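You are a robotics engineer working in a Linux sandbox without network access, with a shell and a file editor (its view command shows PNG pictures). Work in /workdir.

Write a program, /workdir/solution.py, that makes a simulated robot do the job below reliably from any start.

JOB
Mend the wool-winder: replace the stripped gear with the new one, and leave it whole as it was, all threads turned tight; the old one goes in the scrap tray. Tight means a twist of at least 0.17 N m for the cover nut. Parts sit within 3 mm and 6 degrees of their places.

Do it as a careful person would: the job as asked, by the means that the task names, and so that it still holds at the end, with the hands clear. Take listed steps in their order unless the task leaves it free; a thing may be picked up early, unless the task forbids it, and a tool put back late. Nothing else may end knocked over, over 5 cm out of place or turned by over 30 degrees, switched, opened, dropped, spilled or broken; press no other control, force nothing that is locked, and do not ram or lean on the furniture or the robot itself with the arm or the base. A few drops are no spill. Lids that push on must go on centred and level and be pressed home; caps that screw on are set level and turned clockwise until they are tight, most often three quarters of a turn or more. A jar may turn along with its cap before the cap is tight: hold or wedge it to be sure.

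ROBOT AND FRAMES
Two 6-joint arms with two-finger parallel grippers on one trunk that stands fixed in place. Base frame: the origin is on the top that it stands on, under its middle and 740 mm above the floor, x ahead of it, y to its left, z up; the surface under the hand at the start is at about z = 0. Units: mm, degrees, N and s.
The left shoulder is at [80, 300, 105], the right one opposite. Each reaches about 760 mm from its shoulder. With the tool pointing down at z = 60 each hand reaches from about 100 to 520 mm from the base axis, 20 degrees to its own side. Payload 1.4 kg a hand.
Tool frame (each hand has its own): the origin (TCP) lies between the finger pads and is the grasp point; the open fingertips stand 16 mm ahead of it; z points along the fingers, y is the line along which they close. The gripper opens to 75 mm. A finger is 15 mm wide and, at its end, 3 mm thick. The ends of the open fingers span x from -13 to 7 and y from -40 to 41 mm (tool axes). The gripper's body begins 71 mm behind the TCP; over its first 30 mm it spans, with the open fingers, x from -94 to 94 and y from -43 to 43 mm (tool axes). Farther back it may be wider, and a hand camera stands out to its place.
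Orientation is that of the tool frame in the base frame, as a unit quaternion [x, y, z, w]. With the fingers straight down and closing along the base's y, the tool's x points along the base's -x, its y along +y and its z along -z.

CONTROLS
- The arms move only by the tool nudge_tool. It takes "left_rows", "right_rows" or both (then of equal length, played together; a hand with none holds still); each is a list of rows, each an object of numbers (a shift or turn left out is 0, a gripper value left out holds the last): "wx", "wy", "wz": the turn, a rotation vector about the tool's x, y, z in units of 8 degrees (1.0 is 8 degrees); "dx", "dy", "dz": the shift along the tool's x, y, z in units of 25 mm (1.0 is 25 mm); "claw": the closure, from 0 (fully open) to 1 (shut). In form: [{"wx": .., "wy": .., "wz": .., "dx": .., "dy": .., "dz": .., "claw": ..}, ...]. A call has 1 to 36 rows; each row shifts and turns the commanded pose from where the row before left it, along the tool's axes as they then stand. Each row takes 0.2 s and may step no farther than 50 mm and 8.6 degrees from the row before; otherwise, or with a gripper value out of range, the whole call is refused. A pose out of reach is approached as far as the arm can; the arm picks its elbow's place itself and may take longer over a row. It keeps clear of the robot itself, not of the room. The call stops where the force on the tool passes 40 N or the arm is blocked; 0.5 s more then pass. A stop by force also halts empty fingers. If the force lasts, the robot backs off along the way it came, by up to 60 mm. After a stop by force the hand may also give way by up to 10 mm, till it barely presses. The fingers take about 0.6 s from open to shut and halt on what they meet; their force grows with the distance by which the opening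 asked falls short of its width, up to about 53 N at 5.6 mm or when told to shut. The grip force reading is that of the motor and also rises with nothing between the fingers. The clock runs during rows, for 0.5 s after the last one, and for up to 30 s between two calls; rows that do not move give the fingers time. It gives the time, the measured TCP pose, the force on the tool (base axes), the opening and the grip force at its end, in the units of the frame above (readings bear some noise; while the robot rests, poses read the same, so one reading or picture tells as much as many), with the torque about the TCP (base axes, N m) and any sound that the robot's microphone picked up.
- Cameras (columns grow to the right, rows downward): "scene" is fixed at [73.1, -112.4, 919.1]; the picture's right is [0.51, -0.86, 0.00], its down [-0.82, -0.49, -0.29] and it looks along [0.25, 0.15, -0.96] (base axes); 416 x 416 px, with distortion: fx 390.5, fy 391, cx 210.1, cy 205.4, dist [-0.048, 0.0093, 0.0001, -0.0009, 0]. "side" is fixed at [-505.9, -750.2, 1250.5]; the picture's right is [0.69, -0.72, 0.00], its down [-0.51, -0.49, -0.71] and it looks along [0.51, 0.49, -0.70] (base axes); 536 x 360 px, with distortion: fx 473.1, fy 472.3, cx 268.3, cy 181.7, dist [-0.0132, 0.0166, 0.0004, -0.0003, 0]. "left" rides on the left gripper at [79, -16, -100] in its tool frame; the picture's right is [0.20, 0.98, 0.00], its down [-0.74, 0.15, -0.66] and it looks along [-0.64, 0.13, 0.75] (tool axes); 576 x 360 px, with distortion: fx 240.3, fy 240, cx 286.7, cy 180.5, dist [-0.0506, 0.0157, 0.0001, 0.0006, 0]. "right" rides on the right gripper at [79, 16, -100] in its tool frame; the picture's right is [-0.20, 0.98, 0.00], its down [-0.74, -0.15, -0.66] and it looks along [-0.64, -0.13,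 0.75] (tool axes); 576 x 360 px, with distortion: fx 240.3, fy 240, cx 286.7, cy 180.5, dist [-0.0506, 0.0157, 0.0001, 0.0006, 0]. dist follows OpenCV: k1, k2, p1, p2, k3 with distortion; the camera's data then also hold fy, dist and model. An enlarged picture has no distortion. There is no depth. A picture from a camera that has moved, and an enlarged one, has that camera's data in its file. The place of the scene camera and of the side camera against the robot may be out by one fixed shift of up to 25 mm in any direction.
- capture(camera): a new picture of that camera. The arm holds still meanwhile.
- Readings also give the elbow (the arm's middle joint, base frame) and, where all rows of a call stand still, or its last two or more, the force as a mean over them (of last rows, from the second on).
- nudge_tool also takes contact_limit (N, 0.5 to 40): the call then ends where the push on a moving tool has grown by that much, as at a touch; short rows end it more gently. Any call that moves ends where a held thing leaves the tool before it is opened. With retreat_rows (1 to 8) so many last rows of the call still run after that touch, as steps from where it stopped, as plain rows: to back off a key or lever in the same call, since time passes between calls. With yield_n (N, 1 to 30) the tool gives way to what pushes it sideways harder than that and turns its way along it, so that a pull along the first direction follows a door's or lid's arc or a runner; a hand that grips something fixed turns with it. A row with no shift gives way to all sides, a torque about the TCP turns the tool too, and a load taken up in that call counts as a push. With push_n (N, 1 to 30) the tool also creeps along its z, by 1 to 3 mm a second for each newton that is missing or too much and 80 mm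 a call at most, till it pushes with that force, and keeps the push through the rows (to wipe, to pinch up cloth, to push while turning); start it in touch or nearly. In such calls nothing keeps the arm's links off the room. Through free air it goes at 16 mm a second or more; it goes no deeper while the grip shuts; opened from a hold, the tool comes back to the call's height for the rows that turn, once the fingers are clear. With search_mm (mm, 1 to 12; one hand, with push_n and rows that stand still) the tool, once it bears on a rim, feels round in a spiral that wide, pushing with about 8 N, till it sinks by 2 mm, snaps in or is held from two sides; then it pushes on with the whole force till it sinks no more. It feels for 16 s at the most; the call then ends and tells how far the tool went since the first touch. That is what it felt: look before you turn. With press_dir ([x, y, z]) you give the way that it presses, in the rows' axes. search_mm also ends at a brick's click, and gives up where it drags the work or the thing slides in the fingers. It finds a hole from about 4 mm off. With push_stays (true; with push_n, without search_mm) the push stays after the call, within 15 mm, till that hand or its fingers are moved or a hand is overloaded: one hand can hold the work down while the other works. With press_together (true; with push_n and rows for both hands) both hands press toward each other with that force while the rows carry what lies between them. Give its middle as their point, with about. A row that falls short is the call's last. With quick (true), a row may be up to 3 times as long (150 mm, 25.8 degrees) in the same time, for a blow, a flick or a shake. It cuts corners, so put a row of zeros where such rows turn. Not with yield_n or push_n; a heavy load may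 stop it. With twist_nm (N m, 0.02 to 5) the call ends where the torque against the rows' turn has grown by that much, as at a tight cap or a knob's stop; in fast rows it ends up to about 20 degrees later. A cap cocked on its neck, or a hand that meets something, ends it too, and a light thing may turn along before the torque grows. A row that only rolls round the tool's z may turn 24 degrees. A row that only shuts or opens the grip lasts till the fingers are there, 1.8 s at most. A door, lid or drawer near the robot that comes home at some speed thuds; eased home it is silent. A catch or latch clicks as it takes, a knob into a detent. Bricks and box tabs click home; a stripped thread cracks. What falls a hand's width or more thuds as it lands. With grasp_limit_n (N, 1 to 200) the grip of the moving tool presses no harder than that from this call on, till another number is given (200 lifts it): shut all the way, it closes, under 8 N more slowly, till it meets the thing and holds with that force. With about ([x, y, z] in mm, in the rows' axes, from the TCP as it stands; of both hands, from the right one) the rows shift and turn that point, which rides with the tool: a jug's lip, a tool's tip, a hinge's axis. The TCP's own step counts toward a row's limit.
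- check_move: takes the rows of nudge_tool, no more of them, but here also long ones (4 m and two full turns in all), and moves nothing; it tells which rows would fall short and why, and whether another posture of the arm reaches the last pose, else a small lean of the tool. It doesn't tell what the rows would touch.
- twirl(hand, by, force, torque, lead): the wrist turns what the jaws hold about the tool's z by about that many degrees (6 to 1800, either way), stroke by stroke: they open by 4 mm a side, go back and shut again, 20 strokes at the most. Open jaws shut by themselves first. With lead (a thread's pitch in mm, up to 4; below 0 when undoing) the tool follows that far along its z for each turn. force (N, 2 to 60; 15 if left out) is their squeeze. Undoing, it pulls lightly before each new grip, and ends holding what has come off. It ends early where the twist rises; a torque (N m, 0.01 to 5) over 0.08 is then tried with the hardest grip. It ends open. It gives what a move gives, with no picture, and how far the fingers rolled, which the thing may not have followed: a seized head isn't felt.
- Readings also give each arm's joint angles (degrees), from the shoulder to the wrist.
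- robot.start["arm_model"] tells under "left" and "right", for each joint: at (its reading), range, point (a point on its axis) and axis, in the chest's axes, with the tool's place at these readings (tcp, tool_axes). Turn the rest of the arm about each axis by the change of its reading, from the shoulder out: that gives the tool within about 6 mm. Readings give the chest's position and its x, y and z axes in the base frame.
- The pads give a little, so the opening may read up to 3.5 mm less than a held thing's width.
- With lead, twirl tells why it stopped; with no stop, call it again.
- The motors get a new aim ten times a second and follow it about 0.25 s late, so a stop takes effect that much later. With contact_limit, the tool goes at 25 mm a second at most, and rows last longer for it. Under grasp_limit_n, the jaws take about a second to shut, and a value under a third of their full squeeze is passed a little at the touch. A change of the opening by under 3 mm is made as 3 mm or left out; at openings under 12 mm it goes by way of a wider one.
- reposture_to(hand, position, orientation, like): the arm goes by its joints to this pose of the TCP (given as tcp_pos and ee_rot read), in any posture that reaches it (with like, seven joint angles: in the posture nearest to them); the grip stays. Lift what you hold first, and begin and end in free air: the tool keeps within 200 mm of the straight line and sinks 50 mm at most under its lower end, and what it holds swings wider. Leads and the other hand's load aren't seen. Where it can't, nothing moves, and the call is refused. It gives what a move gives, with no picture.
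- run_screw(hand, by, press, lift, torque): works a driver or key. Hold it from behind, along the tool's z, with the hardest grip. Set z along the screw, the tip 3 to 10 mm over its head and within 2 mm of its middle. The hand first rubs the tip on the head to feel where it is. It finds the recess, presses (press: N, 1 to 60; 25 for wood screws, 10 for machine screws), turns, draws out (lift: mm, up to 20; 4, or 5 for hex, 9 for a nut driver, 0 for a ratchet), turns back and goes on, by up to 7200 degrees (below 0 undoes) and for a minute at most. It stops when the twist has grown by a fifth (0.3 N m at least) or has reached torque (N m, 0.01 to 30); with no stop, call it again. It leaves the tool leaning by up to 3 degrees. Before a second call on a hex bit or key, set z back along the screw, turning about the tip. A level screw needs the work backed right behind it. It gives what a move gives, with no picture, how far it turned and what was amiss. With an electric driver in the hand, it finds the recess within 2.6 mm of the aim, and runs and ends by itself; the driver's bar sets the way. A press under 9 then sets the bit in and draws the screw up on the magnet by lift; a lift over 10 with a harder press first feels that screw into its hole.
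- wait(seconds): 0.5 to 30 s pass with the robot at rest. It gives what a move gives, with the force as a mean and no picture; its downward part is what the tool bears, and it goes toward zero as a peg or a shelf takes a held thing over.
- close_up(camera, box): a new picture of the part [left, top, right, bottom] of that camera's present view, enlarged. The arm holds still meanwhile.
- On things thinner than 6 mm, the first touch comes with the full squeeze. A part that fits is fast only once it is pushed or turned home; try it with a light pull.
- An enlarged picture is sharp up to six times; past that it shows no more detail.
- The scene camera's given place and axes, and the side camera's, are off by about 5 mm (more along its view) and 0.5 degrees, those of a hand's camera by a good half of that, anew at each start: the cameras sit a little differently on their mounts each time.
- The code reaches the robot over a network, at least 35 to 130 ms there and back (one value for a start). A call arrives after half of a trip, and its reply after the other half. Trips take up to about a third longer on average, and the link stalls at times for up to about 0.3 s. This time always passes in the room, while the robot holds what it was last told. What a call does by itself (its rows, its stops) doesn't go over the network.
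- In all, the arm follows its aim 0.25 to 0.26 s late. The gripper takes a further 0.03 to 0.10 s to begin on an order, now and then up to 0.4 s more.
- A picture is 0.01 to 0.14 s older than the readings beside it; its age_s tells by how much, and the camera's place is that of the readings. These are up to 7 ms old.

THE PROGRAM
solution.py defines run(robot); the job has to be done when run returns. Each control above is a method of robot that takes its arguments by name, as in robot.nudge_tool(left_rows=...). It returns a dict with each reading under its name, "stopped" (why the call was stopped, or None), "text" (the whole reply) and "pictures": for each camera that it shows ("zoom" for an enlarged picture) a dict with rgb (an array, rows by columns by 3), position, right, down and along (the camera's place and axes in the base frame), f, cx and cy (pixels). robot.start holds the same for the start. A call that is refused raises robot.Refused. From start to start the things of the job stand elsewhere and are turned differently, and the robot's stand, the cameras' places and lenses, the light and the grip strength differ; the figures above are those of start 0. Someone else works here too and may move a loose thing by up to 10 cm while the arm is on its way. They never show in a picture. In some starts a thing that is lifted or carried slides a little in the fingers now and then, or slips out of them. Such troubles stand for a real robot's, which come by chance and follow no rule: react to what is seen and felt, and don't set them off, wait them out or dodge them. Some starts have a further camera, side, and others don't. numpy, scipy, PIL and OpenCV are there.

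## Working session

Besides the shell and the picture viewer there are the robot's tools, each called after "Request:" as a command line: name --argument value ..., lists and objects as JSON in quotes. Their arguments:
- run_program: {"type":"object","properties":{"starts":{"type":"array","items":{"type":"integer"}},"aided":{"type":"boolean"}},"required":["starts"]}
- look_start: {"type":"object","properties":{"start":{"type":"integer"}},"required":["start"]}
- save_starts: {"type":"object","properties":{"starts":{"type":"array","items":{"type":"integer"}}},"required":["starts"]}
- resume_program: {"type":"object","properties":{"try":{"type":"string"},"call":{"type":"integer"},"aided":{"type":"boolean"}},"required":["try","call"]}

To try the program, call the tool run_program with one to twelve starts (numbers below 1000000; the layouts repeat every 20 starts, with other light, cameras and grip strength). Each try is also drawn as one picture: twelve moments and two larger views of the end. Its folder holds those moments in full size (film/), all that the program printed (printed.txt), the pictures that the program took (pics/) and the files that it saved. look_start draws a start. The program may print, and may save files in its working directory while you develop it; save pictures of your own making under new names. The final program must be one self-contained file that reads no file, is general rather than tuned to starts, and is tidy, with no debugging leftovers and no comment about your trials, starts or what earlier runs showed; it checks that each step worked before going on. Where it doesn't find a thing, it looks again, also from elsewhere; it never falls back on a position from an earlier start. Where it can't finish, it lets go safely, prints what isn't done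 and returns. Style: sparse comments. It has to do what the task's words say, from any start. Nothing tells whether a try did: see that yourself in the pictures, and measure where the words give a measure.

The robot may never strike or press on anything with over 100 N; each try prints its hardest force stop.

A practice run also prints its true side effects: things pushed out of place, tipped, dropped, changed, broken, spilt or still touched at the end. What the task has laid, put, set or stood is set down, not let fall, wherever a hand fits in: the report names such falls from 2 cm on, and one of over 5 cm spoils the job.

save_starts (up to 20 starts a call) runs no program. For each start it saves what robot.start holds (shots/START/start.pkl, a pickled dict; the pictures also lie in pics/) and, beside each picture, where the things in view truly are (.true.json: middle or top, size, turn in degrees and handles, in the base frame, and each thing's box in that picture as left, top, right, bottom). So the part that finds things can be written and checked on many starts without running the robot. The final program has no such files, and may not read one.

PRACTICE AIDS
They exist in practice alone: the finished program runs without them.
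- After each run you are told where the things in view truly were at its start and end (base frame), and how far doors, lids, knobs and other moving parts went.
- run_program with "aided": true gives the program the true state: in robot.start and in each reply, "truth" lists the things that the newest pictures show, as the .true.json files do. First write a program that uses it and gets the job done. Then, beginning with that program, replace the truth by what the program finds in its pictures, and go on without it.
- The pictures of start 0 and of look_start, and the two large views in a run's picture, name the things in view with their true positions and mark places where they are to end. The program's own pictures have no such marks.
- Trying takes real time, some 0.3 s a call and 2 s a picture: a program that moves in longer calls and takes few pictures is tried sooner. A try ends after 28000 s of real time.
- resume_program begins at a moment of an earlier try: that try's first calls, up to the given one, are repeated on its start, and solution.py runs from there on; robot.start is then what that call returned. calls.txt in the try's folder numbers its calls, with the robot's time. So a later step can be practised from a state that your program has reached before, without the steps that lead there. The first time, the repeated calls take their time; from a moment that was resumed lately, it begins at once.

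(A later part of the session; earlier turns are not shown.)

```bash
cd /workdir && cat src/d_fit.py src/d_marks.py
```

```text
# ---------------------------------------------------------------- pictures

class View:
    def __init__(self, picture):
        self.rgb = np.asarray(picture['rgb'])
        self.f, self.cx, self.cy = picture['f'], picture['cx'], picture['cy']
        self.fy = picture.get('fy', self.f)
        self.dist = np.array(picture.get('dist', np.zeros(5)), float)
        axes = np.c_[picture['right'], picture['down'], picture['along']]
        self.T = frame(picture['position'], Rotation.from_matrix(axes).as_matrix())
        self.size = np.array(self.rgb.shape[1::-1])
        self.smooth = cv2.GaussianBlur(self.rgb.astype(np.float32), (0, 0), 0.7)

    def project(self, P):
        z = np.maximum(P[..., 2], 1.0)
        x, y = P[..., 0] / z, P[..., 1] / z
        k1, k2, p1, p2, k3 = self.dist
        r = np.minimum(x * x + y * y, 4.0)
        g = 1 + r * (k1 + r * (k2 + r * k3))
        return np.stack([self.cx + self.f * (x * g + 2 * p1 * x * y + p2 * (r + 2 * x * x)),
                         self.cy + self.fy * (y * g + p1 * (r + 2 * y * y) + 2 * p2 * x * y)], -1)

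    def rays(self, uv):
        K = np.array([[self.f, 0, self.cx], [0, self.fy, self.cy], [0, 0, 1]])
        xy = cv2.undistortPoints(np.array(uv, float).reshape(-1, 1, 2), K, self.dist)[:, 0]
        return np.c_[xy, np.ones(len(xy))]

    def inside(self, uv, margin=0):
        return ((uv >= margin) & (uv <= self.size - 1 - margin)).all(-1)

    def sample(self, uv):
        uv = uv.astype(np.float32)
        return cv2.remap(self.smooth, uv[..., 0], uv[..., 1], cv2.INTER_LINEAR, borderMode=cv2.BORDER_REPLICATE)


def likeness(look, rgb):
    """How far a colour is that of a material, from 0 to 1."""
    r, g, b = (rgb[..., i] + 8.0 for i in range(3))
    if look == 'blue':
        return ramp(b / g, 0.9, 1.1) * ramp(b / r, 1.15, 1.45)
    if look == 'green':
        return ramp(g / r, 1.05, 1.2) * ramp(g / b, 1.03, 1.15)
    if look == 'red':
        return ramp(r / g, 1.5, 2.2) * ramp((r + 2 * b) / g, 3.1, 3.6)
    if look == 'orange':
        return ramp(r / g, 1.3, 1.55) * ramp(g / b, 1.15, 1.4) * ramp(r, 80, 120)
    if look == 'yellow':
        return ramp(g / b, 1.5, 2.0) * ramp(r / g, 1.0, 1.15) * ramp(r / g, 1.9, 1.6)
    if look == 'cream':
        return ramp(r / b, 1.03, 1.15) * ramp(r / g, 0.85, 0.97) * ramp(r / g, 1.4, 1.25) * ramp(g, 50, 90)
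    if look == 'wood':
        return ramp(r / b, 1.25, 1.5) * ramp(r / g, 1.05, 1.15) * ramp(r / g, 1.9, 1.6)
    if look == 'white':
        return ramp(r / g, 0.8, 0.93) * ramp(r / b, 1.6, 1.35) * ramp(r / b, 0.75, 0.9) * ramp(g, 70, 120)
    if look == 'black':
        return ramp(np.maximum(np.maximum(r, g), b), 120, 60)
    return ramp(np.maximum(np.maximum(r, g), b) / np.minimum(np.minimum(r, g), b), 1.6, 1.25)


def visible_edges(view, T, solids, screens, spacing=5.0):
    """Edge points that the view shows. solids: (solid, pose in the body); screens: (solid, pose in the camera)."""
    pixel = norm(put(T, np.mean([put(S, s.points).mean(0) for s, S in solids], 0))) / view.f
    everything = [(s, T @ S) for s, S in solids] + list(screens)
    found = [np.zeros((0, 12))]
    for k, (solid, S) in enumerate(solids):
        if solid.look is None:
            continue
        rows = solid.edges(inv(T @ S)[:3, 3], spacing * pixel)
        P = put(T @ S, rows[:, :3])
        keep = view.inside(view.project(P), 4) & (P[:, 2] > 20)
        rows, P = rows[keep], P[keep]
        for j, (other, O) in enumerate(everything):
            back = inv(O)
            if j == k and len(solid.pieces) == 1:
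                continue
            if j < len(solids):
                margin, near = (-0.15, 0.0) if j == k else (0.2 + pixel, 2.0 + 3 * pixel)
            else:
                margin, near = 1.0 + 2 * pixel, 0.0
            keep = ~hidden(other, back[:3, 3], put(back, P - near * unit(P)), margin)
            rows, P = rows[keep], P[keep]
        found.append(np.c_[put(S, rows[:, :3]), rows[:, 3:6] @ S[:3, :3].T, rows[:, 6:9] @ S[:3, :3].T,
                           rows[:, 9:], np.full(len(rows), k)])
    return np.vstack(found)


class Probe:
    """The edges that a picture shows near those of a model: up to three candidates for each model point."""

    def __init__(self, view, T, rows, looks, reach):
        self.view, self.rows = view, rows
        P = put(T, rows[:, :3])
        self.uv = view.project(P)
        along = unit(view.project(P + 0.1 * rows[:, 3:6] @ T[:3, :3].T) - self.uv)
        self.normal = np.c_[along[:, 1], -along[:, 0]]
        outward = view.project(P + 0.1 * rows[:, 6:9] @ T[:3, :3].T) - self.uv
        self.normal *= np.where((self.normal * outward).sum(1) < 0, -1, 1)[:, None]
        self.pixel = P[:, 2] / view.f
        half = int(np.clip(reach / np.median(self.pixel), 3, 60)) + 3
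        steps = np.arange(-2 * half, 2 * half + 1) / 2
        line = self.uv[:, None] + steps[:, None] * self.normal[:, None]
        colour = sum(view.sample(line + shift * along[:, None]) for shift in (-1.5, 0, 1.5)) / 3
        slope = norm(colour[:, 2:] - colour[:, :-2], axis=2)[:, 3:-3]
        inner, outer = colour[:, :-8], colour[:, 8:]
        contrast = slope / (0.25 * (inner + outer).mean(2) + 25)
        fitting = np.zeros_like(slope)
        for look in set(looks):
            mine = looks == look
            a, b = likeness(look, inner[mine]), likeness(look, outer[mine])
            fitting[mine] = np.where(rows[mine, 9:10] > 0, a * (1 - 0.8 * b), 0.3 * a * b)
        score = ramp(contrast, 0.03, 0.2) * (0.05 + fitting) * view.inside(line[:, 4:-4], 2)
        before, here, after = slope[:, :-2], slope[:, 1:-1], slope[:, 2:]
        score = np.where((here > before) & (here >= after), score[:, 1:-1], 0)
        offset = steps[5:-5] + 0.25 * np.clip((before - after) / np.minimum(before - 2 * here + after, -1e-6), -1, 1)
        best = np.argsort(-score, axis=1)[:, :3]
        self.score, self.offset = np.take_along_axis(score, best, 1), np.take_along_axis(offset, best, 1)

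    def shift(self, T):
        return ((self.view.project(put(T, self.rows[:, :3])) - self.uv) * self.normal).sum(1)

    def weigh(self, T, spread):
        """Each point's distance from its likeliest edges, the trust in them and its spread, all in pixels."""
        sigma = np.maximum(np.hypot(spread, 0.5 * (self.rows[:, 9] == 0.5)) / self.pixel, 0.6)
        gaps = self.offset - self.shift(T)[:, None]
        weights = self.score * np.exp(-0.5 * (gaps / sigma[:, None]) ** 2)
        total = weights.sum(1)
        return (weights * gaps).sum(1) / (total + 1e-9), total / (total + 0.1), sigma


class Fit:
    """The pose, in the camera's frame, at which a body's edges meet those in the views.

    The guess is trusted by sigma (mm, degrees), in the body's axes and about the given centre.
    """

    def __init__(self, views, solids, guess, sigma, screens=(), centre=(0, 0, 0), reaches=(8, 3, 1.2)):
        looks = np.array([str(s.look) for s, _ in solids])
        pivot, prior = frame(centre), np.diag(1 / np.array(sigma, float) ** 2)
        self.x, self.T, self.info, self.probes = np.zeros(6), guess, prior, []

        def pose(x):
            return guess @ pivot @ twist(x) @ inv(pivot)

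        for reach in reaches:
            self.probes = []
            for view in views:
                rows = visible_edges(view, self.T, solids, screens)
                if len(rows) > 3:
                    self.probes.append(Probe(view, self.T, rows, looks[rows[:, 11].astype(int)], reach))
            for spread in reach * np.geomspace(0.6, 0.17, 7):
                self.info, pull = prior.copy(), -prior @ self.x
                nudged = [pose(self.x + 0.01 * e) for e in np.eye(6)]
                for probe in self.probes:
                    gap, trust, sigma_px = probe.weigh(self.T, spread)
                    J = (np.array([probe.shift(T) for T in nudged]).T - probe.shift(self.T)[:, None]) / 0.01
                    weighted = J.T * (0.3 * trust / sigma_px ** 2)
                    self.info += weighted @ J
                    pull += weighted @ gap
                self.x += np.linalg.solve(self.info, pull)
                self.T = pose(self.x)
        self.trust = np.concatenate([[]] + [p.weigh(self.T, 0.3)[1] for p in self.probes])
        rows = np.vstack([np.zeros((0, 12))] + [p.rows for p in self.probes])
        self.outline, self.solid = rows[:, 9] > 0, rows[:, 11]
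        self.count = int(self.outline.sum())
        self.match = min(self.match_of(self.outline), self.match_of(np.abs(rows[:, 3]) < 0.99))

    def match_of(self, chosen):
        chosen = chosen & self.outline
        return float(self.trust[chosen].sum() / (chosen.sum() + 3))


def outline(half_x, half_y, z, count=40):
    a = np.linspace(0, 2 * np.pi, count, endpoint=False)
    round_ = np.c_[np.cos(a), np.sin(a)]
    return np.c_[round_ / np.abs(round_).max(1)[:, None] * (half_x, half_y), np.full(count, z)]


def ring(radius, z, count=12):
    a = np.linspace(0, 2 * np.pi, count, endpoint=False)
    return np.c_[radius * np.cos(a), radius * np.sin(a), np.full(count, z)]


def search(view, camera, marks, z, middle, span, yaws, step, screens=()):
    """The level pose at which the colours best match the marks, (look, wanted or not, points), and how well."""
    back, maps = inv(camera), {look: likeness(look, view.smooth) for look, _, _ in marks}
    for (solid, T), look in product(screens, maps):
        P = put(T, solid.points)
        if solid.look in (None, look) and P[:, 2].min() > 5:
            cv2.fillConvexPoly(maps[look], cv2.convexHull(np.int32(np.clip(view.project(P), -9999, 9999))), 0.3)

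    def best(middle, span, yaws, step):
        x, y = (np.arange(-(s // step), s // step + 1) * step + m for m, s in zip(middle, span))
        spots = np.c_[np.repeat(x, len(y)), np.tile(y, len(x)), np.full(len(x) * len(y), z)]
        scores = np.ones((len(yaws), len(spots)))
        for score, yaw in zip(scores, yaws):
            for look, wanted, points in marks:
                uv = view.project(put(back, spots)[:, None] + points @ (back[:3, :3] @ turn((0, 0, yaw))).T)
                u, v = np.moveaxis(np.clip(np.round(uv), 0, view.size - 1).astype(int), 2, 0)
                score *= np.where(view.inside(uv), np.abs(maps[look][v, u] - (not wanted)), 0.4).mean(1)
        i, j = np.unravel_index(scores.argmax(), scores.shape)
        near = (scores > 0.97 * scores[i, j]) & (norm(spots - spots[j], axis=1) < 3 * step)
        near &= np.abs(np.array(yaws) - yaws[i])[:, None] < 20
        return spots[np.nonzero(near)[1]].mean(0), np.array(yaws)[np.nonzero(near)[0]].mean(), scores[i, j]

    spot, yaw, _ = best(middle, span, yaws, step)
    fine = yaw + np.linspace(-1, 1, 9) * (yaws[1] - yaws[0]) if len(yaws) > 1 else yaws
    spot, yaw, score = best(spot[:2], (1.5 * step, 1.5 * step), fine, step / 3)
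    return flat(*spot, yaw), float(score)


MARKS = {
    'board': [('green', True, outline(362, 132, 0, 80)), ('green', False, outline(378, 148, 0, 80))],
    'base': [('blue', True, outline(122, 34, 20)), ('green', False, outline(126, 39, 16)),
             ('blue', False, outline(138, 51, 12))],
    'winder': [('red', True, ring(20, 56) + (DRIVE_X, 0, 0))],
    'tray': [('orange', True, np.vstack([outline(45, 37, 18, 24), ring(20, 4)])),
             ('orange', False, outline(58, 50, 18, 24))],
    'new gear': [('white', True, np.vstack([ring(12, 8), ring(8, 8)])), ('white', False, ring(25, 5)),
                 ('green', True, ring(27, 0))],
}
```

```bash
cd /workdir && cat src/e_arm.py src/f_hand.py
```

```text
# ---------------------------------------------------------------- arms

JOINTS = [0, 1, 3, 4, 5, 6]
STIFFNESS = np.array([375, 375, 375, 22, 15, 15])


def spin(axis, point, degrees):
    R = cv2.Rodrigues(axis * np.radians(degrees))[0]
    return frame(point - R @ point, R)


def downward(p, yaw):
    """The tool pointing down; at yaw 0 it closes along y and its camera is toward -x."""
    return frame(p, turn((0, 0, yaw)) @ np.diag([-1.0, 1, -1]))


def tool_yaw(T):
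    return yaw_of(T @ downward((0, 0, 0), 0))


class Chain:
    def __init__(self, model, chest):
        self.axes = unit(np.array(model['axis'], float)[JOINTS])
        self.points = np.array(model['point'], float)[JOINTS] + chest
        self.home, self.limits = np.array(model['at'], float)[JOINTS], np.array(model['range'], float)[JOINTS]
        self.tool = frame(np.array(model['tcp']) + chest, Rotation.from_matrix(np.array(model['tool_axes']).T).as_matrix())

    def forward(self, q):
        T, axes, points = np.eye(4), [], []
        for axis, point, angle in zip(self.axes, self.points, q - self.home):
            axes.append(T[:3, :3] @ axis)
            points.append(T[:3, :3] @ point + T[:3, 3])
            T = T @ spin(axis, point, angle)
        return T @ self.tool, np.array(axes), np.array(points)

    def solve(self, target, seed=None):
        """The joint angles for a pose, whatever their limits; None if it is out of reach."""
        if seed is None:
            reach = target[:2, 3] - self.points[0, :2]
            azimuth = np.degrees(np.arctan2(reach[1], reach[0]))
            roll = wrap(np.degrees(np.arctan2(-target[0, 1], target[1, 1])) - azimuth)
            seed = self.home + [azimuth * self.axes[0, 2], 0, 10, -10, 0, roll * np.sign(self.axes[5, 2])]
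        q = np.array(seed, float)
        for _ in range(25):
            T, axes, points = self.forward(q)
            error = np.r_[target[:3, 3] - T[:3, 3], 150 * cv2.Rodrigues(target[:3, :3] @ T[:3, :3].T)[0][:, 0]]
            if norm(error) < 0.1:
                return q
            J = np.c_[np.cross(axes, T[:3, 3] - points), 150 * axes].T
            step = np.degrees(np.linalg.solve(J.T @ J + 20 * np.eye(6), J.T @ error))
            q += step * min(1, 25 / np.abs(step).max())
        return None

    def slack(self, q):
        return -1.0 if q is None else float(np.minimum(q - self.limits[:, 0], self.limits[:, 1] - q).min())

    def bent(self, read, q, errors):
        """Where the tool is when it reads so. errors: 6 joint offsets, 3 sags, the tilt and height of the foot."""
        _, axes, points = self.forward(q)
        angles = errors[:6].copy()
        angles[1:4] += errors[6:9] * norm((points[5] - points[1:4])[:, :2], axis=1) / 300
        T = frame(points[0] + (0, 0, errors[11]), turn((errors[9], errors[10], 0))) @ frame(-points[0])
        for axis, point, angle in zip(axes, points, angles):
            T = T @ spin(axis, point, angle)
        return T @ read


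class Belief:
    """A Kalman filter over both arms' errors, their cameras' seats and the winder's place on the board."""

    ARM = np.array([0.4, 0.6, 0.6, 1.8, 1.8, 1.8, 0.6, 0.6, 0.6, 0.3, 0.3, 2.0])
    SEAT = np.array([0.25, 0.2, 0.5, 0.3, 0.3, 0.3])
    NOISE = np.array([0.4, 0.4, 0.25, 0.08, 0.08, 0.1])

    def __init__(self):
        self.x = np.zeros(39)
        self.P = np.diag(np.r_[self.ARM, self.SEAT, self.ARM, self.SEAT, 50, 50, 10] ** 2)
        self.play = {'left': np.zeros(3), 'right': np.zeros(3)}

    def winder(self, x=None):
        x = self.x if x is None else x
        return flat(x[36], x[37], 0, x[38])

    def loosen(self, mm, degrees):
        self.P[36:, 36:] += np.diag([mm, mm, degrees]) ** 2

    def set_winder(self, T):
        self.x[36:] = T[0, 3], T[1, 3], yaw_of(T)
        self.loosen(30, 10)

    def tool(self, arm, read, q, x=None):
        x = self.x if x is None else x
        return frame(self.play[arm.name]) @ arm.chain.bent(read, q, x[arm.slot:arm.slot + 12])

    def seat(self, arm, x=None):
        x = self.x if x is None else x
        return twist(x[arm.slot + 12:arm.slot + 18]) @ arm.camera_seat

    def update(self, arm, fit, centre):
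        """Take in a sighting of the winder. What stays unexplained counts as play, till the next one."""
        pivot = frame(centre)
        self.play[arm.name] = np.zeros(3)

        def miss(x):
            seen = self.tool(arm, arm.read, arm.q, x) @ self.seat(arm, x) @ fit.T
            return untwist(inv(self.winder(x) @ pivot) @ seen @ pivot)

        joints = np.arange(arm.slot, arm.slot + 6)
        self.P[joints, joints] += 0.015 ** 2
        gap = miss(self.x)
        H = np.array([miss(self.x + 0.01 * e) - gap for e in np.eye(39)]).T / 0.01
        noise = 2 * inv(fit.info) + np.diag(self.NOISE ** 2)
        if gap @ np.linalg.solve(H @ self.P @ H.T + noise, gap) > 40:
            self.loosen(10, 5)
        S = H @ self.P @ H.T + noise
        if gap @ np.linalg.solve(S, gap) > 40:
            S += 10 * noise
        gain = self.P @ H.T @ inv(S)
        self.x -= gain @ gap
        self.P -= gain @ S @ gain.T
        self.play[arm.name] = -self.winder()[:3, :3] @ (self.NOISE ** 2 * np.linalg.solve(noise, miss(self.x)))[:3]
        say('   winder', arm.name, '%.2f' % fit.match, fit.count, gap, 'play', self.play[arm.name], brief(self.winder()))


class Setback(Exception):
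    """A step didn't work as planned."""


class Arm:
    """Takes and gives poses as the tool truly stands, so far as the belief knows it."""

    def __init__(self, robot, belief, name):
        self.robot, self.belief, self.name, self.slot = robot, belief, name, 18 * (name == 'right')
        self.chain = Chain(robot.start['arm_model'][name], np.array(robot.start['chest position']))
        self.foot = self.chain.points[0, :2]
        self.note(robot.start)
        self.lens = View(robot.start['pictures'][name])
        self.mount = self.camera_seat = inv(self.read) @ self.lens.T
        self.held = None

    def note(self, reply):
        mine = {key[len(self.name) + 1:]: value for key, value in reply.items() if key.startswith(self.name + '_')}
        self.read = frame(mine['tcp_pos'], Rotation.from_quat(mine['ee_rot']).as_matrix())
        self.q, self.width = np.array(mine['joint angles'])[JOINTS], mine['grip_width']
        self.force, self.torque = np.array(mine.get('mean force', mine['force'])), np.array(mine['wrist_torque'])
        self.stopped, self.heard = reply['stopped'], reply.get('heard') or ''

    def pose(self):
        return self.belief.tool(self, self.read, self.q)

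    def camera(self):
        return self.pose() @ self.belief.seat(self)

    def azimuth(self, p):
        return float(np.degrees(np.arctan2(p[1] - self.foot[1], p[0] - self.foot[0])))

    def slack(self, T):
        return self.chain.slack(self.chain.solve(T))

    def leaned(self, T):
        """The pose, leaning outward as far as it has to for the wrist to get there."""
        outward = turn((0, 0, self.azimuth(T[:3, 3])))[:, 1]
        for lean in range(0, 60, 3):
            leaning = frame(T[:3, 3], turn(-lean * outward) @ T[:3, :3])
            q = self.chain.solve(leaning)
            if q is not None and q[3] < self.chain.limits[3, 1] - 4:
                return leaning
        return T

    def line(self, A, B, mm=30.0, degrees=8.0):
        """Poses from A to B, swinging round the arm's foot and rolling the way that the wrist can."""
        def numbers(T):
            tilt = unit(np.cross((0, 0, -1), T[:3, 2])) * (180 - tilt_of(T))
            yaw = tool_yaw(frame(R=turn(-tilt)) @ T)
            azimuth = self.azimuth(T[:3, 3])
            return np.r_[azimuth, norm(T[:2, 3] - self.foot), T[2, 3], tilt[:2], azimuth + wrap(yaw - azimuth)]

        def pose(azimuth, radius, z, tilt_x, tilt_y, yaw):
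            return frame(put(flat(*self.foot, z, azimuth), (radius, 0, 0)),
                         turn((tilt_x, tilt_y, 0)) @ downward((0, 0, 0), yaw)[:3, :3])

        a, b = numbers(A), numbers(B)
        count = int(max(norm((B - A)[:3, 3]) / mm, norm((b - a)[3:]) / degrees)) + 2
        steps = np.r_[0.5, np.ones(count - 2), 0.5]
        return [pose(*v) for v in a + np.outer(np.cumsum(steps) / steps.sum(), b - a)]

    def reading_for(self, T, q):
        read = T
        for _ in range(2):
            q = self.chain.solve(read, q)
            if q is None:
                raise Setback('a pose is out of reach')
            read = read @ inv(self.belief.tool(self, read, q)) @ T
        return read, q

    def bearing(self, T, force, at=(0, 0, 0)):
        """Where to aim the soft joints so that the tool, held at T, bears with this force at a point of its own."""
        q = self.chain.solve(T, self.q)
        reached, axes, points = self.chain.forward(q)
        torques = np.cross(axes, put(T, at) - points) @ force / 1000
        return self.chain.forward(q + np.degrees(torques / STIFFNESS))[0] @ inv(reached) @ T

    def nudge(self, rows, **options):
        for first in range(0, len(rows), 36):
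            self.note(self.robot.nudge_tool(**{self.name + '_rows': rows[first:first + 36]}, **options))
            if self.held and self.width < self.held.width - 5:
                raise Setback(f'the {self.held.name} has slipped out')
            if self.stopped:
                return False
        return True

    def rows(self, poses, aim=None, split=True):
        """Rows through the poses, from where the tool is or else from where it was last aimed."""
        last, q = (self.read, self.q) if aim is None else self.reading_for(aim, self.q)
        rows = []
        for T in poses:
            read, q = self.reading_for(T, q)
            step = untwist(inv(last) @ read) / (25, 25, 25, 8, 8, 8)
            count = int(split * max(norm(step[:3]) / 1.95, norm(step[3:]) / 1.07)) + 1
            rows += [dict(zip(('dx', 'dy', 'dz', 'wx', 'wy', 'wz'), map(float, step / count)))] * count
            last = read
        return rows

    def follow(self, poses, aim=None, **options):
        return self.nudge(self.rows(poses, aim), **options)

    def go(self, T, mm=30.0, aim=None, **options):
        return self.follow(self.line(self.pose() if aim is None else aim, T, mm), aim, **options)

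    def bear(self, T, force, aim, at=(0, 0, 0)):
        """Pull up, or with a force below 0 push down, keeping the pose T; gives the new aim."""
        goal = self.bearing(T, np.array([0.0, 0, force]), at)
        self.go(goal, 1.5, aim)
        say('   bear', self.name, force, (self.pose() - T)[:3, 3], turn_of(self.pose() @ inv(T)), self.force, self.width)
        return goal

    def lower(self, T, beyond):
        """Go down toward a pose, or that far beyond it, till something is met; gives the height over it."""
        height = np.inf
        for _ in range(4):
            met = not self.go(raised(T, -beyond), 1.2, contact_limit=5)
            height, before = (self.pose() - T)[2, 3], height
            say('   lower', (self.pose() - T)[:3, 3], turn_of(self.pose() @ inv(T)), self.force, met)
            if not met or height < 1 or before - height < 1:
                break
        return height

    def settle(self, T, within=0.4, tries=4):
        for _ in range(tries):
            miss = untwist(inv(T) @ self.pose())
            if norm(miss[:2]) < within and abs(miss[2]) < 1.5 and norm(miss[3:]) < 0.6:
                break
            self.follow([T])

    def jaws(self, width, force=200):
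        self.nudge([{'claw': float(np.clip(1 - width / 75, 0, 1))}], grasp_limit_n=force)

    def look(self, spots=(), whole=True):
        """Pictures of the hand's camera: the whole view and an enlarged one of each (point, size) in it."""
        views = [View(self.robot.capture(camera=self.name)['pictures'][self.name])] if whole else []
        back, size = inv(self.camera()), self.lens.size
        for point, mm in spots:
            P = put(back, point)
            uv = self.lens.project(P)
            if P[2] > 30 and self.lens.inside(uv, -20):
                half = size * np.clip(mm * self.lens.f / P[2] / size[1], 1 / 6, 0.7) / 2
                uv = np.clip(uv, half, size - half)
                box = [int(v) for v in np.r_[uv - half, uv + half]]
                views.append(View(self.robot.close_up(camera=self.name, box=box)['pictures']['zoom']))
        if views:
            self.read = views[-1].T @ inv(self.mount)
        return views

    def find_fingertips(self):
        """The camera's true seat, from the open fingertips in its view."""
        tool = self.pose()
        views = self.look([(put(tool, (0, side * self.width / 2, 6)), 50) for side in (-1, 1)])
        fit = Fit(views, fingertips(self.width), inv(self.camera_seat), [3, 3, 3, 0.3, 0.3, 0.3], (), (0, 0, 10))
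        say('tips', '%.2f %.2f' % (fit.match_of(fit.solid == 0), fit.match_of(fit.solid == 1)), inv(fit.T)[:3, 3])
        found = min(fit.match_of(fit.solid == side) for side in (0, 1)) > 0.7
        if found:
            self.camera_seat = inv(fit.T)
        return found
```

```bash
cd /workdir && cat src/g_bench.py src/h_handling.py
```

```text
# ---------------------------------------------------------------- the bench

class Part:
    """T is its pose in the frame of its holder: the winder, an arm or, with None, the bench.

    It is gripped across its width with the TCP at the height grip, goes onto a peg that ends at the height peg,
    and looks the same after a turn by period.
    """

    def __init__(self, name, solids, seat, grip=0.0, width=0.0, peg=0.0, period=360):
        self.name, self.solids, self.seat, self.grip, self.width = name, solids, seat, grip, width
        self.peg, self.period, self.holder, self.T = peg, period, 'winder', seat
        self.skin, self.hulls = skin_of(solids), [planes_of(solid.points) for solid in solids]
        self.height, self.half = self.skin[:, 2].max(), np.abs(self.skin[:, :2]).max(0)
        look = solids[0].look
        body = skin_of([solid for solid in solids if solid.look == look])
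        inner = (0.85 * body + 0.15 * body.mean(0))[::len(body) // 50 + 1]
        self.marks = [(look, True, inner), (look, False, outline(*self.half + 6 + 0.5 * body[0, 2], body[0, 2] / 2, 24))]


class Bench:
    """Where everything is, and the looks that keep it known."""

    def __init__(self, robot):
        self.robot, self.belief = robot, Belief()
        self.left, self.right = self.arms = [Arm(robot, self.belief, name) for name in ('left', 'right')]
        self.base = Part('base', BASE, np.eye(4))
        self.cover = Part('cover', COVER, flat(np.mean(STUD_X), 0, COVER_FOOT), 22.5, 9.5, HUB_TOP)
        self.nuts = [Part('cover nut', NUT, flat(x, 0, NUT_FOOT), 21, 24, STUD_TOP, 36) for x in STUD_X]
        self.wheel = Part('hand wheel', WHEEL, flat(DRIVE_X, 0, 46.4), 17.5, 53.5, HUB_TOP)
        self.cone = Part('cone', CONE, flat(SPINDLE_X, 0, 46.4), 48, 29, HUB_TOP)
        self.old, self.new = (Part(name, solids, flat(IDLER_X, 0, 20, 7.5), 27.2, 15.5, PIN_TOP, 15)
                              for name, solids in (('stripped gear', OLD_GEAR), ('new gear', NEW_GEAR)))
        self.tray = Part('tray', TRAY, np.eye(4))
        self.parts = [self.base, self.cover, *self.nuts, self.wheel, self.cone, self.old, self.new, self.tray]
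        self.new.holder = self.tray.holder = None
        self.board = flat(0, 0, -999)

    def pose_of(self, part):
        if part.holder is None:
            return part.T
        return (self.belief.winder() if part.holder == 'winder' else part.holder.pose()) @ part.T

    def assign(self, part, holder, T=None):
        """Note the part's holder, and its pose in the base frame if that has changed."""
        T = self.pose_of(part) if T is None else T
        for arm in self.arms:
            arm.held = part if arm is holder else None if arm.held is part else arm.held
        part.holder, part.T = holder, np.eye(4)
        part.T = inv(self.pose_of(part)) @ T

    def obstacles(self, arm, skip=()):
        points = [put(self.pose_of(part), part.skin) for part in self.parts
                  if part not in skip and part.holder is not arm]
        points += [put(other.pose(), hand_skin(round(other.width))) for other in self.arms if other is not arm]
        return np.vstack(points + [put(self.board, LEAFLET)])

    @staticmethod
    def clearance(points, poses, width, load=None, most=20.0):
        """How near the hand, and a part that it holds, comes to the points."""
        hulls, least = [solid.pieces[0] for solid in hand_solids(round(width))], most
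        for T in poses:
            local = (points - T[:3, 3]) @ T[:3, :3]
            near = local[local[:, 2] < 16 + most]
            near = near[(np.abs(near[:, :2]) < (100 + most, 70 + most)).all(1)]
            least = min(least, gap_to(hulls, near))
            if load:
                near = put(inv(load.T), local)
                least = min(least, gap_to(load.hulls, near[near[:, 2] > -most]))
        return least

    def screens(self, arm, parts):
        """All that may hide the parts from the arm's camera, in that camera's frame."""
        back = inv(arm.camera())
        found = [(solid, back @ self.pose_of(part)) for part in self.parts if part not in parts
                 for solid in part.solids]
        return found + [(solid, back @ other.pose()) for other in self.arms
                        for solid in finger_solids(round(other.width))]

    def sight_winder(self, arm, rough=False):
        """Bring the belief up to date from the hand's camera; False if that doesn't show the winder."""
        winder = self.belief.winder()
        parts = [part for part in self.parts if part.holder == 'winder']
        solids = [(solid, part.T) for part in parts for solid in part.solids]
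        centre = np.clip(put(inv(winder), arm.pose()[:3, 3]), (-110, -40, 40), (110, 40, 40))
        views = arm.look([(put(winder, (x, 0, 30)), 100) for x in (-95, -10, 85)])
        screens, fits = self.screens(arm, parts), []
        for span in (0, 20, 130)[rough:]:
            guess = inv(arm.camera()) @ winder
            if span:
                found, _ = search(views[0], arm.camera(), MARKS['base'], 0, winder[:2, 3], (span, span),
                                  yaw_of(winder) + np.linspace(-1, 1, 13) * (6 + span / 4), 3 + span / 20)
                guess = Fit(views[:1], solids, inv(arm.camera()) @ found, [10, 10, 10, 5, 5, 5], screens, centre,
                            (16, 8, 3)).T
            fits.append(Fit(views, solids, guess, [3, 3, 3, 1, 1, 1], screens, centre, (5, 2, 1)))
            if fits[-1].match > 0.68:
                break
        fit = max(fits, key=lambda fit: fit.match)
        say('   winder tries', ['%.2f' % f.match for f in fits], fit.count) if len(fits) > 1 else 0
        seen = fit.match > 0.55 and fit.count > 150
        if seen:
            self.belief.update(arm, fit, centre)
        return seen

    def sight(self, arm, part, sigma=(3, 3, 3, 0.7, 0.7, 5)):
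        """Bring a part's pose up to date from enlarged views; False if it isn't near where it was thought."""
        T, middle = self.pose_of(part), part.height / 2
        spots = [(x, 0, 5) for x in (-80, 0, 80)] if part is self.cover else [(0, 0, middle)]
        views = arm.look([(put(T, spot), 10 + 2 * np.hypot(part.half[1], middle)) for spot in spots], False)
        solids, screens = [(solid, np.eye(4)) for solid in part.solids], self.screens(arm, [part])
        phases = (0, -part.period / 3, part.period / 3) if part.period < 360 else (0,)
        fits = [Fit(views, solids, inv(arm.camera()) @ T @ flat(0, 0, 0, yaw), sigma, screens, (0, 0, middle),
                    (4, 1.8, 0.8)) for yaw in phases]
        fit = max(fits, key=lambda fit: fit.match + 0.03 * (fit is fits[0]))
        say('   sight', self.robot.n, part.name, '%.2f' % fit.match, fit.count, untwist(inv(T) @ arm.camera() @ fit.T), brief(arm.camera() @ fit.T))
        keep_fit(self, arm, part, fit)
        seen = fit.match > 0.45 and fit.count > 20
        if seen:
            self.assign(part, part.holder, arm.camera() @ fit.T)
        return seen

    def spot(self, arm, part, view, span):
        """Seek a loose part in the hand's view, that far round its last place."""
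        last = part.T
        yaws = yaw_of(last) + (np.linspace(-1, 1, 13) * (6 + span / 3) if part is self.cover else np.zeros(1))
        part.T, score = search(view, arm.camera(), part.marks, BOARD_TOP, last[:2, 3], (span, span), yaws, 4,
                               self.screens(arm, [part]))
        say('   spot', part.name, span, '%.2f' % score, brief(part.T), 'was', brief(last))
        if score > 0.25 and self.sight(arm, part, (5, 5, 5, 1, 1, 8)):
            return True
        part.T = last
        return False


# ---------------------------------------------------------------- handling

class Handling(Bench):
    """Ways, grasps and free places, and taking up and setting down."""

    def travel(self, arm, goal):
        """Go up as little as clears everything, across and down."""
        start, points = arm.pose(), self.obstacles(arm)
        lowest = max(start[2, 3], goal[2, 3], 24 + (arm.held.T[2, 3] if arm.held else 28))
        if norm((goal - start)[:2, 3]) < 15 and norm(turn_of(inv(start) @ goal)) < 10:
            corners = [start, goal]
        else:
            for height in np.arange(lowest, 260, 8):
                over = [arm.leaned(raised(T, height - T[2, 3])) for T in (start, goal)]
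                if self.clearance(points, arm.line(*over, 12, 8), arm.width, arm.held) > 7:
                    break
            else:
                raise Setback('there is no free way')
            corners = [start, *over, goal]
        poses = [T for A, B in zip(corners, corners[1:]) if norm(untwist(inv(A) @ B)) > 0.1 for T in arm.line(A, B)]
        if not arm.follow(poses) or norm((arm.pose() - goal)[:3, 3]) > 12:
            raise Setback('the hand was stopped on its way')

    def rest(self, arm):
        side = np.sign(arm.foot[1])
        self.travel(arm, downward((210, side * 490, 150), side * 50))

    def make_way_for(self, arm):
        other = self.right if arm is self.left else self.left
        if abs(other.pose()[1, 3]) < 470:
            self.rest(other)

    @staticmethod
    def viewpoints(arm, point, back, z, rolls):
        poses = [downward(put(flat(point[0], point[1], z, yaw), (-back, 0, 0)), yaw)
                 for yaw in arm.azimuth(point) + np.array(rolls)]
        return [T for T in map(arm.leaned, poses) if norm(T[:2, 3] - arm.foot) > 110 and arm.slack(T) > 2]

    @staticmethod
    def reaches(arm, T, most=440):
        return 100 < norm(T[:2, 3] - arm.foot) < most

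    @staticmethod
    def opening(part):
        return min(75, part.width + 20)

    @staticmethod
    def standoff(part):
        """How far over its grasp the fingertips are clear of a part."""
        return max(26, part.height + 24 - part.grip)

    def ease(self, arm, T, part, points):
        """How well the open hand gets to a pose and up from it: 1 with room to spare, below 0 not at all."""
        room = self.clearance(points, [raised(T, dz) for dz in (0, 12, 25)], self.opening(part))
        return min(1, (room - 1.5) / 8, (min(arm.slack(T), arm.slack(raised(T, 20))) - 2) / 6)

    def easiest(self, arm, part, options):
        """Of the options, each with the tool's poses that it calls for, those that serve, the best first."""
        points, found = self.obstacles(arm, [part]), []
        for option, poses in options:
            ease = min(self.ease(arm, T, part, points) for T in poses)
            roll = max(abs(wrap(tool_yaw(T) - arm.azimuth(T[:3, 3]))) for T in poses)
            if ease > 0:
                found.append((ease - roll / 1000, option))
        if not found:
            raise Setback(f'the hand has no room at the {part.name}')
        return [option for _, option in sorted(found, key=lambda item: -item[0])]

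    def grasps(self, arm, part, places):
        """The grasps, in the part's frame, that serve at all these poses of it."""
        if part is self.cover:
            grasps = [downward((HANDLE_X, 0, part.grip), yaw) for yaw in (90, 270)]
        else:
            grasps = [downward((0, 0, part.grip), yaw) for yaw in range(0, 360, 10)]
        return self.easiest(arm, part, [(grasp, [T @ grasp for T in places]) for grasp in grasps])

    def free_places(self, part, near, more=()):
        """Poses on the board where the part stands clear of all else, the handiest first."""
        back, taken = inv(self.board), np.ones((75, 190), np.uint8)
        taken[:4] = taken[-4:] = taken[:, :4] = taken[:, -4:] = 0
        inside = cv2.distanceTransform(taken, cv2.DIST_L2, 5) * 4
        taken[:] = 1

        def cells(points):
            index = np.clip(np.round(points[..., 1::-1] / 4 + (37, 94.5)), 0, (74, 189)).astype(int)
            return index[..., 0], index[..., 1]

        others = [(other, self.pose_of(other)) for other in self.parts if other is not part]
        for other, T in others + list(more):
            taken[cells(put(back @ T, other.skin))] = 0
        free = cv2.distanceTransform(taken, cv2.DIST_L2, 5) * 4
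        spots = np.array([(x, y, 0) for x in range(-360, 361, 12) for y in range(-132, 133, 12)], float)
        rim, found = part.skin[part.skin[:, 2] < 3][::3], []
        wanted = {self.cone: 65, self.cover: 25}.get(part, 40)
        for swing in range(-60, 61, 15) if part is self.cover else [0]:
            yaw = yaw_of(back @ self.pose_of(part)) + swing
            under = cells(spots[:, None] + rim @ turn((0, 0, yaw)).T)
            room, edge = free[under].min(1), inside[under].min(1)
            cost = norm(put(self.board, spots)[:, :2] - near, axis=1) + 6 * np.maximum(wanted - room, 0)
            cost += 4 * np.maximum(25 - edge, 0)
            found += [(cost[k], self.board @ flat(*spots[k], yaw)) for k in np.flatnonzero((room > 14) & (edge > 5))]
        return [T for _, T in sorted(found, key=lambda item: item[0])]

    def parking(self, arm, shared=False):
        """A place for what the arm holds; a shared one is in reach of both arms."""
        part, middle, more = arm.held, self.belief.winder()[:2, 3], []
        if self.cover.holder == 'winder':
            more = [(self.cover, T) for T in self.free_places(self.cover, middle)[:1]]
        points = np.vstack([self.obstacles(arm)] + [put(T, other.skin) for other, T in more])
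        places = [T for T in self.free_places(part, self.pose_of(part)[:2, 3], more)
                  if all(170 < norm(T[:2, 3] - user.foot) < 430 for user in (self.arms if shared else [arm]))]
        best = (0, None)
        for rank, T in enumerate(places[:300]):
            if part.period < 360:
                T = T @ flat(0, 0, 0, arm.azimuth(T[:3, 3]) - tool_yaw(T @ inv(part.T)))
            best = max(best, (self.ease(arm, T @ inv(part.T), part, points), T), key=lambda item: item[0])
            if best[0] > 1 - rank / 200:
                break
        if best[1] is None:
            raise Setback(f'there is no room for the {part.name}')
        return best[1]

    def locate(self, arm, part):
        arm.jaws(75)
        for T in self.viewpoints(arm, part.T[:3, 3], 40, 130, (0, 60, -60, 105, -105))[:2]:
            self.travel(arm, T)
            view = arm.look()[0]
            if self.spot(arm, part, view, 16) or self.spot(arm, part, view, 130):
                return
        raise Setback(f'the {part.name} is not to be seen')

    def seize(self, arm, part, grasp, force=40):
        arm.jaws(self.opening(part))
        self.travel(arm, arm.leaned(raised(self.pose_of(part) @ grasp, self.standoff(part))))
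        if not (self.sight_winder(arm) if part.holder == 'winder' else self.sight(arm, part)):
            raise Setback(f'the {part.name} is not where it was')
        T = self.pose_of(part) @ grasp
        self.travel(arm, arm.leaned(raised(T, self.standoff(part) - 5)))
        arm.go(T, 4, contact_limit=8)
        if (arm.pose() - T)[2, 3] > 3:
            raise Setback(f'the hand does not get down to the {part.name}')
        arm.settle(T)
        say('   at grasp', untwist(inv(T) @ arm.pose()), arm.force)
        arm.jaws(0, force)
        say('   gripped', untwist(inv(T) @ arm.pose()), arm.force, arm.width)
        if abs(arm.width - part.width) > 3:
            raise Setback(f'the fingers have missed the {part.name}')
        self.assign(part, arm)
        part.T[1, 3] -= put(part.T, grasp[:3, 3])[1]

    def check_grip(self, arm):
        part = arm.held
        if not self.sight(arm, part, (1.2, 1.2, 1.2, 1, 1, 4)):
            raise Setback(f'the {part.name} has shifted in the fingers')

    def pick_up(self, arm, part, place=None):
        self.make_way_for(arm)
        self.locate(arm, part)
        self.seize(arm, part, self.grasps(arm, part, [part.T] + [place] * (place is not None))[0])
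        arm.go(raised(arm.pose(), 16))
        self.check_grip(arm)

    def let_go(self, arm, holder):
        part = arm.held
        self.assign(part, holder)
        arm.jaws(self.opening(part))
        arm.go(raised(arm.pose(), self.standoff(part)))

    def set_down(self, arm, place):
        part = arm.held
        T = place @ inv(part.T)
        self.travel(arm, raised(T, 9))
        if arm.lower(T, 14) > 7:
            raise Setback(f'something lies under the {part.name}')
        self.let_go(arm, None)
        if not self.sight(arm, part):
            raise Setback(f'the {part.name} does not stand where it was set')
        tell(self, part.name, cam=arm.name)

    def bring(self, part, arm):
        """If a loose part is too far from the arm, the other one fetches it."""
        if not self.reaches(arm, part.T):
            other = self.right if arm is self.left else self.left
            self.pick_up(other, part)
            self.set_down(other, self.parking(other, True))

    def offer(self, arm, seat):
        """Bring the held part square over its peg, by sight; gives the tool's pose for its seat."""
        part = arm.held
        for height in [HUB_TOP + 12] + [part.peg + 2.5] * 4:
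            over = raised(seat, height - seat[2, 3])
            goal = arm.leaned(self.belief.winder() @ over @ inv(part.T))
            self.travel(arm, goal)
            arm.settle(goal, 0.3)
            if not self.sight_winder(arm):
                raise Setback('the winder is not to be seen')
            self.check_grip(arm)
            miss = untwist(inv(self.belief.winder() @ over) @ self.pose_of(part))
            say('   offer', height, miss)
            if height < HUB_TOP + 12 and norm(miss[:2]) + np.radians(abs(miss[5])) * part.half[0] / 2 < 0.7:
                break
        return self.belief.winder() @ seat @ inv(part.T)

    def slip_on(self, arm, seat):
        """Lower the held part onto its peg; gives the tool's pose for its seat."""
        part = arm.held
        T = self.offer(arm, seat)
        entered = part.peg - seat[2, 3] - 1.5
        if arm.lower(T, 2) > entered:
            raise Setback(f'the {part.name} does not go onto its peg')
        return T
```

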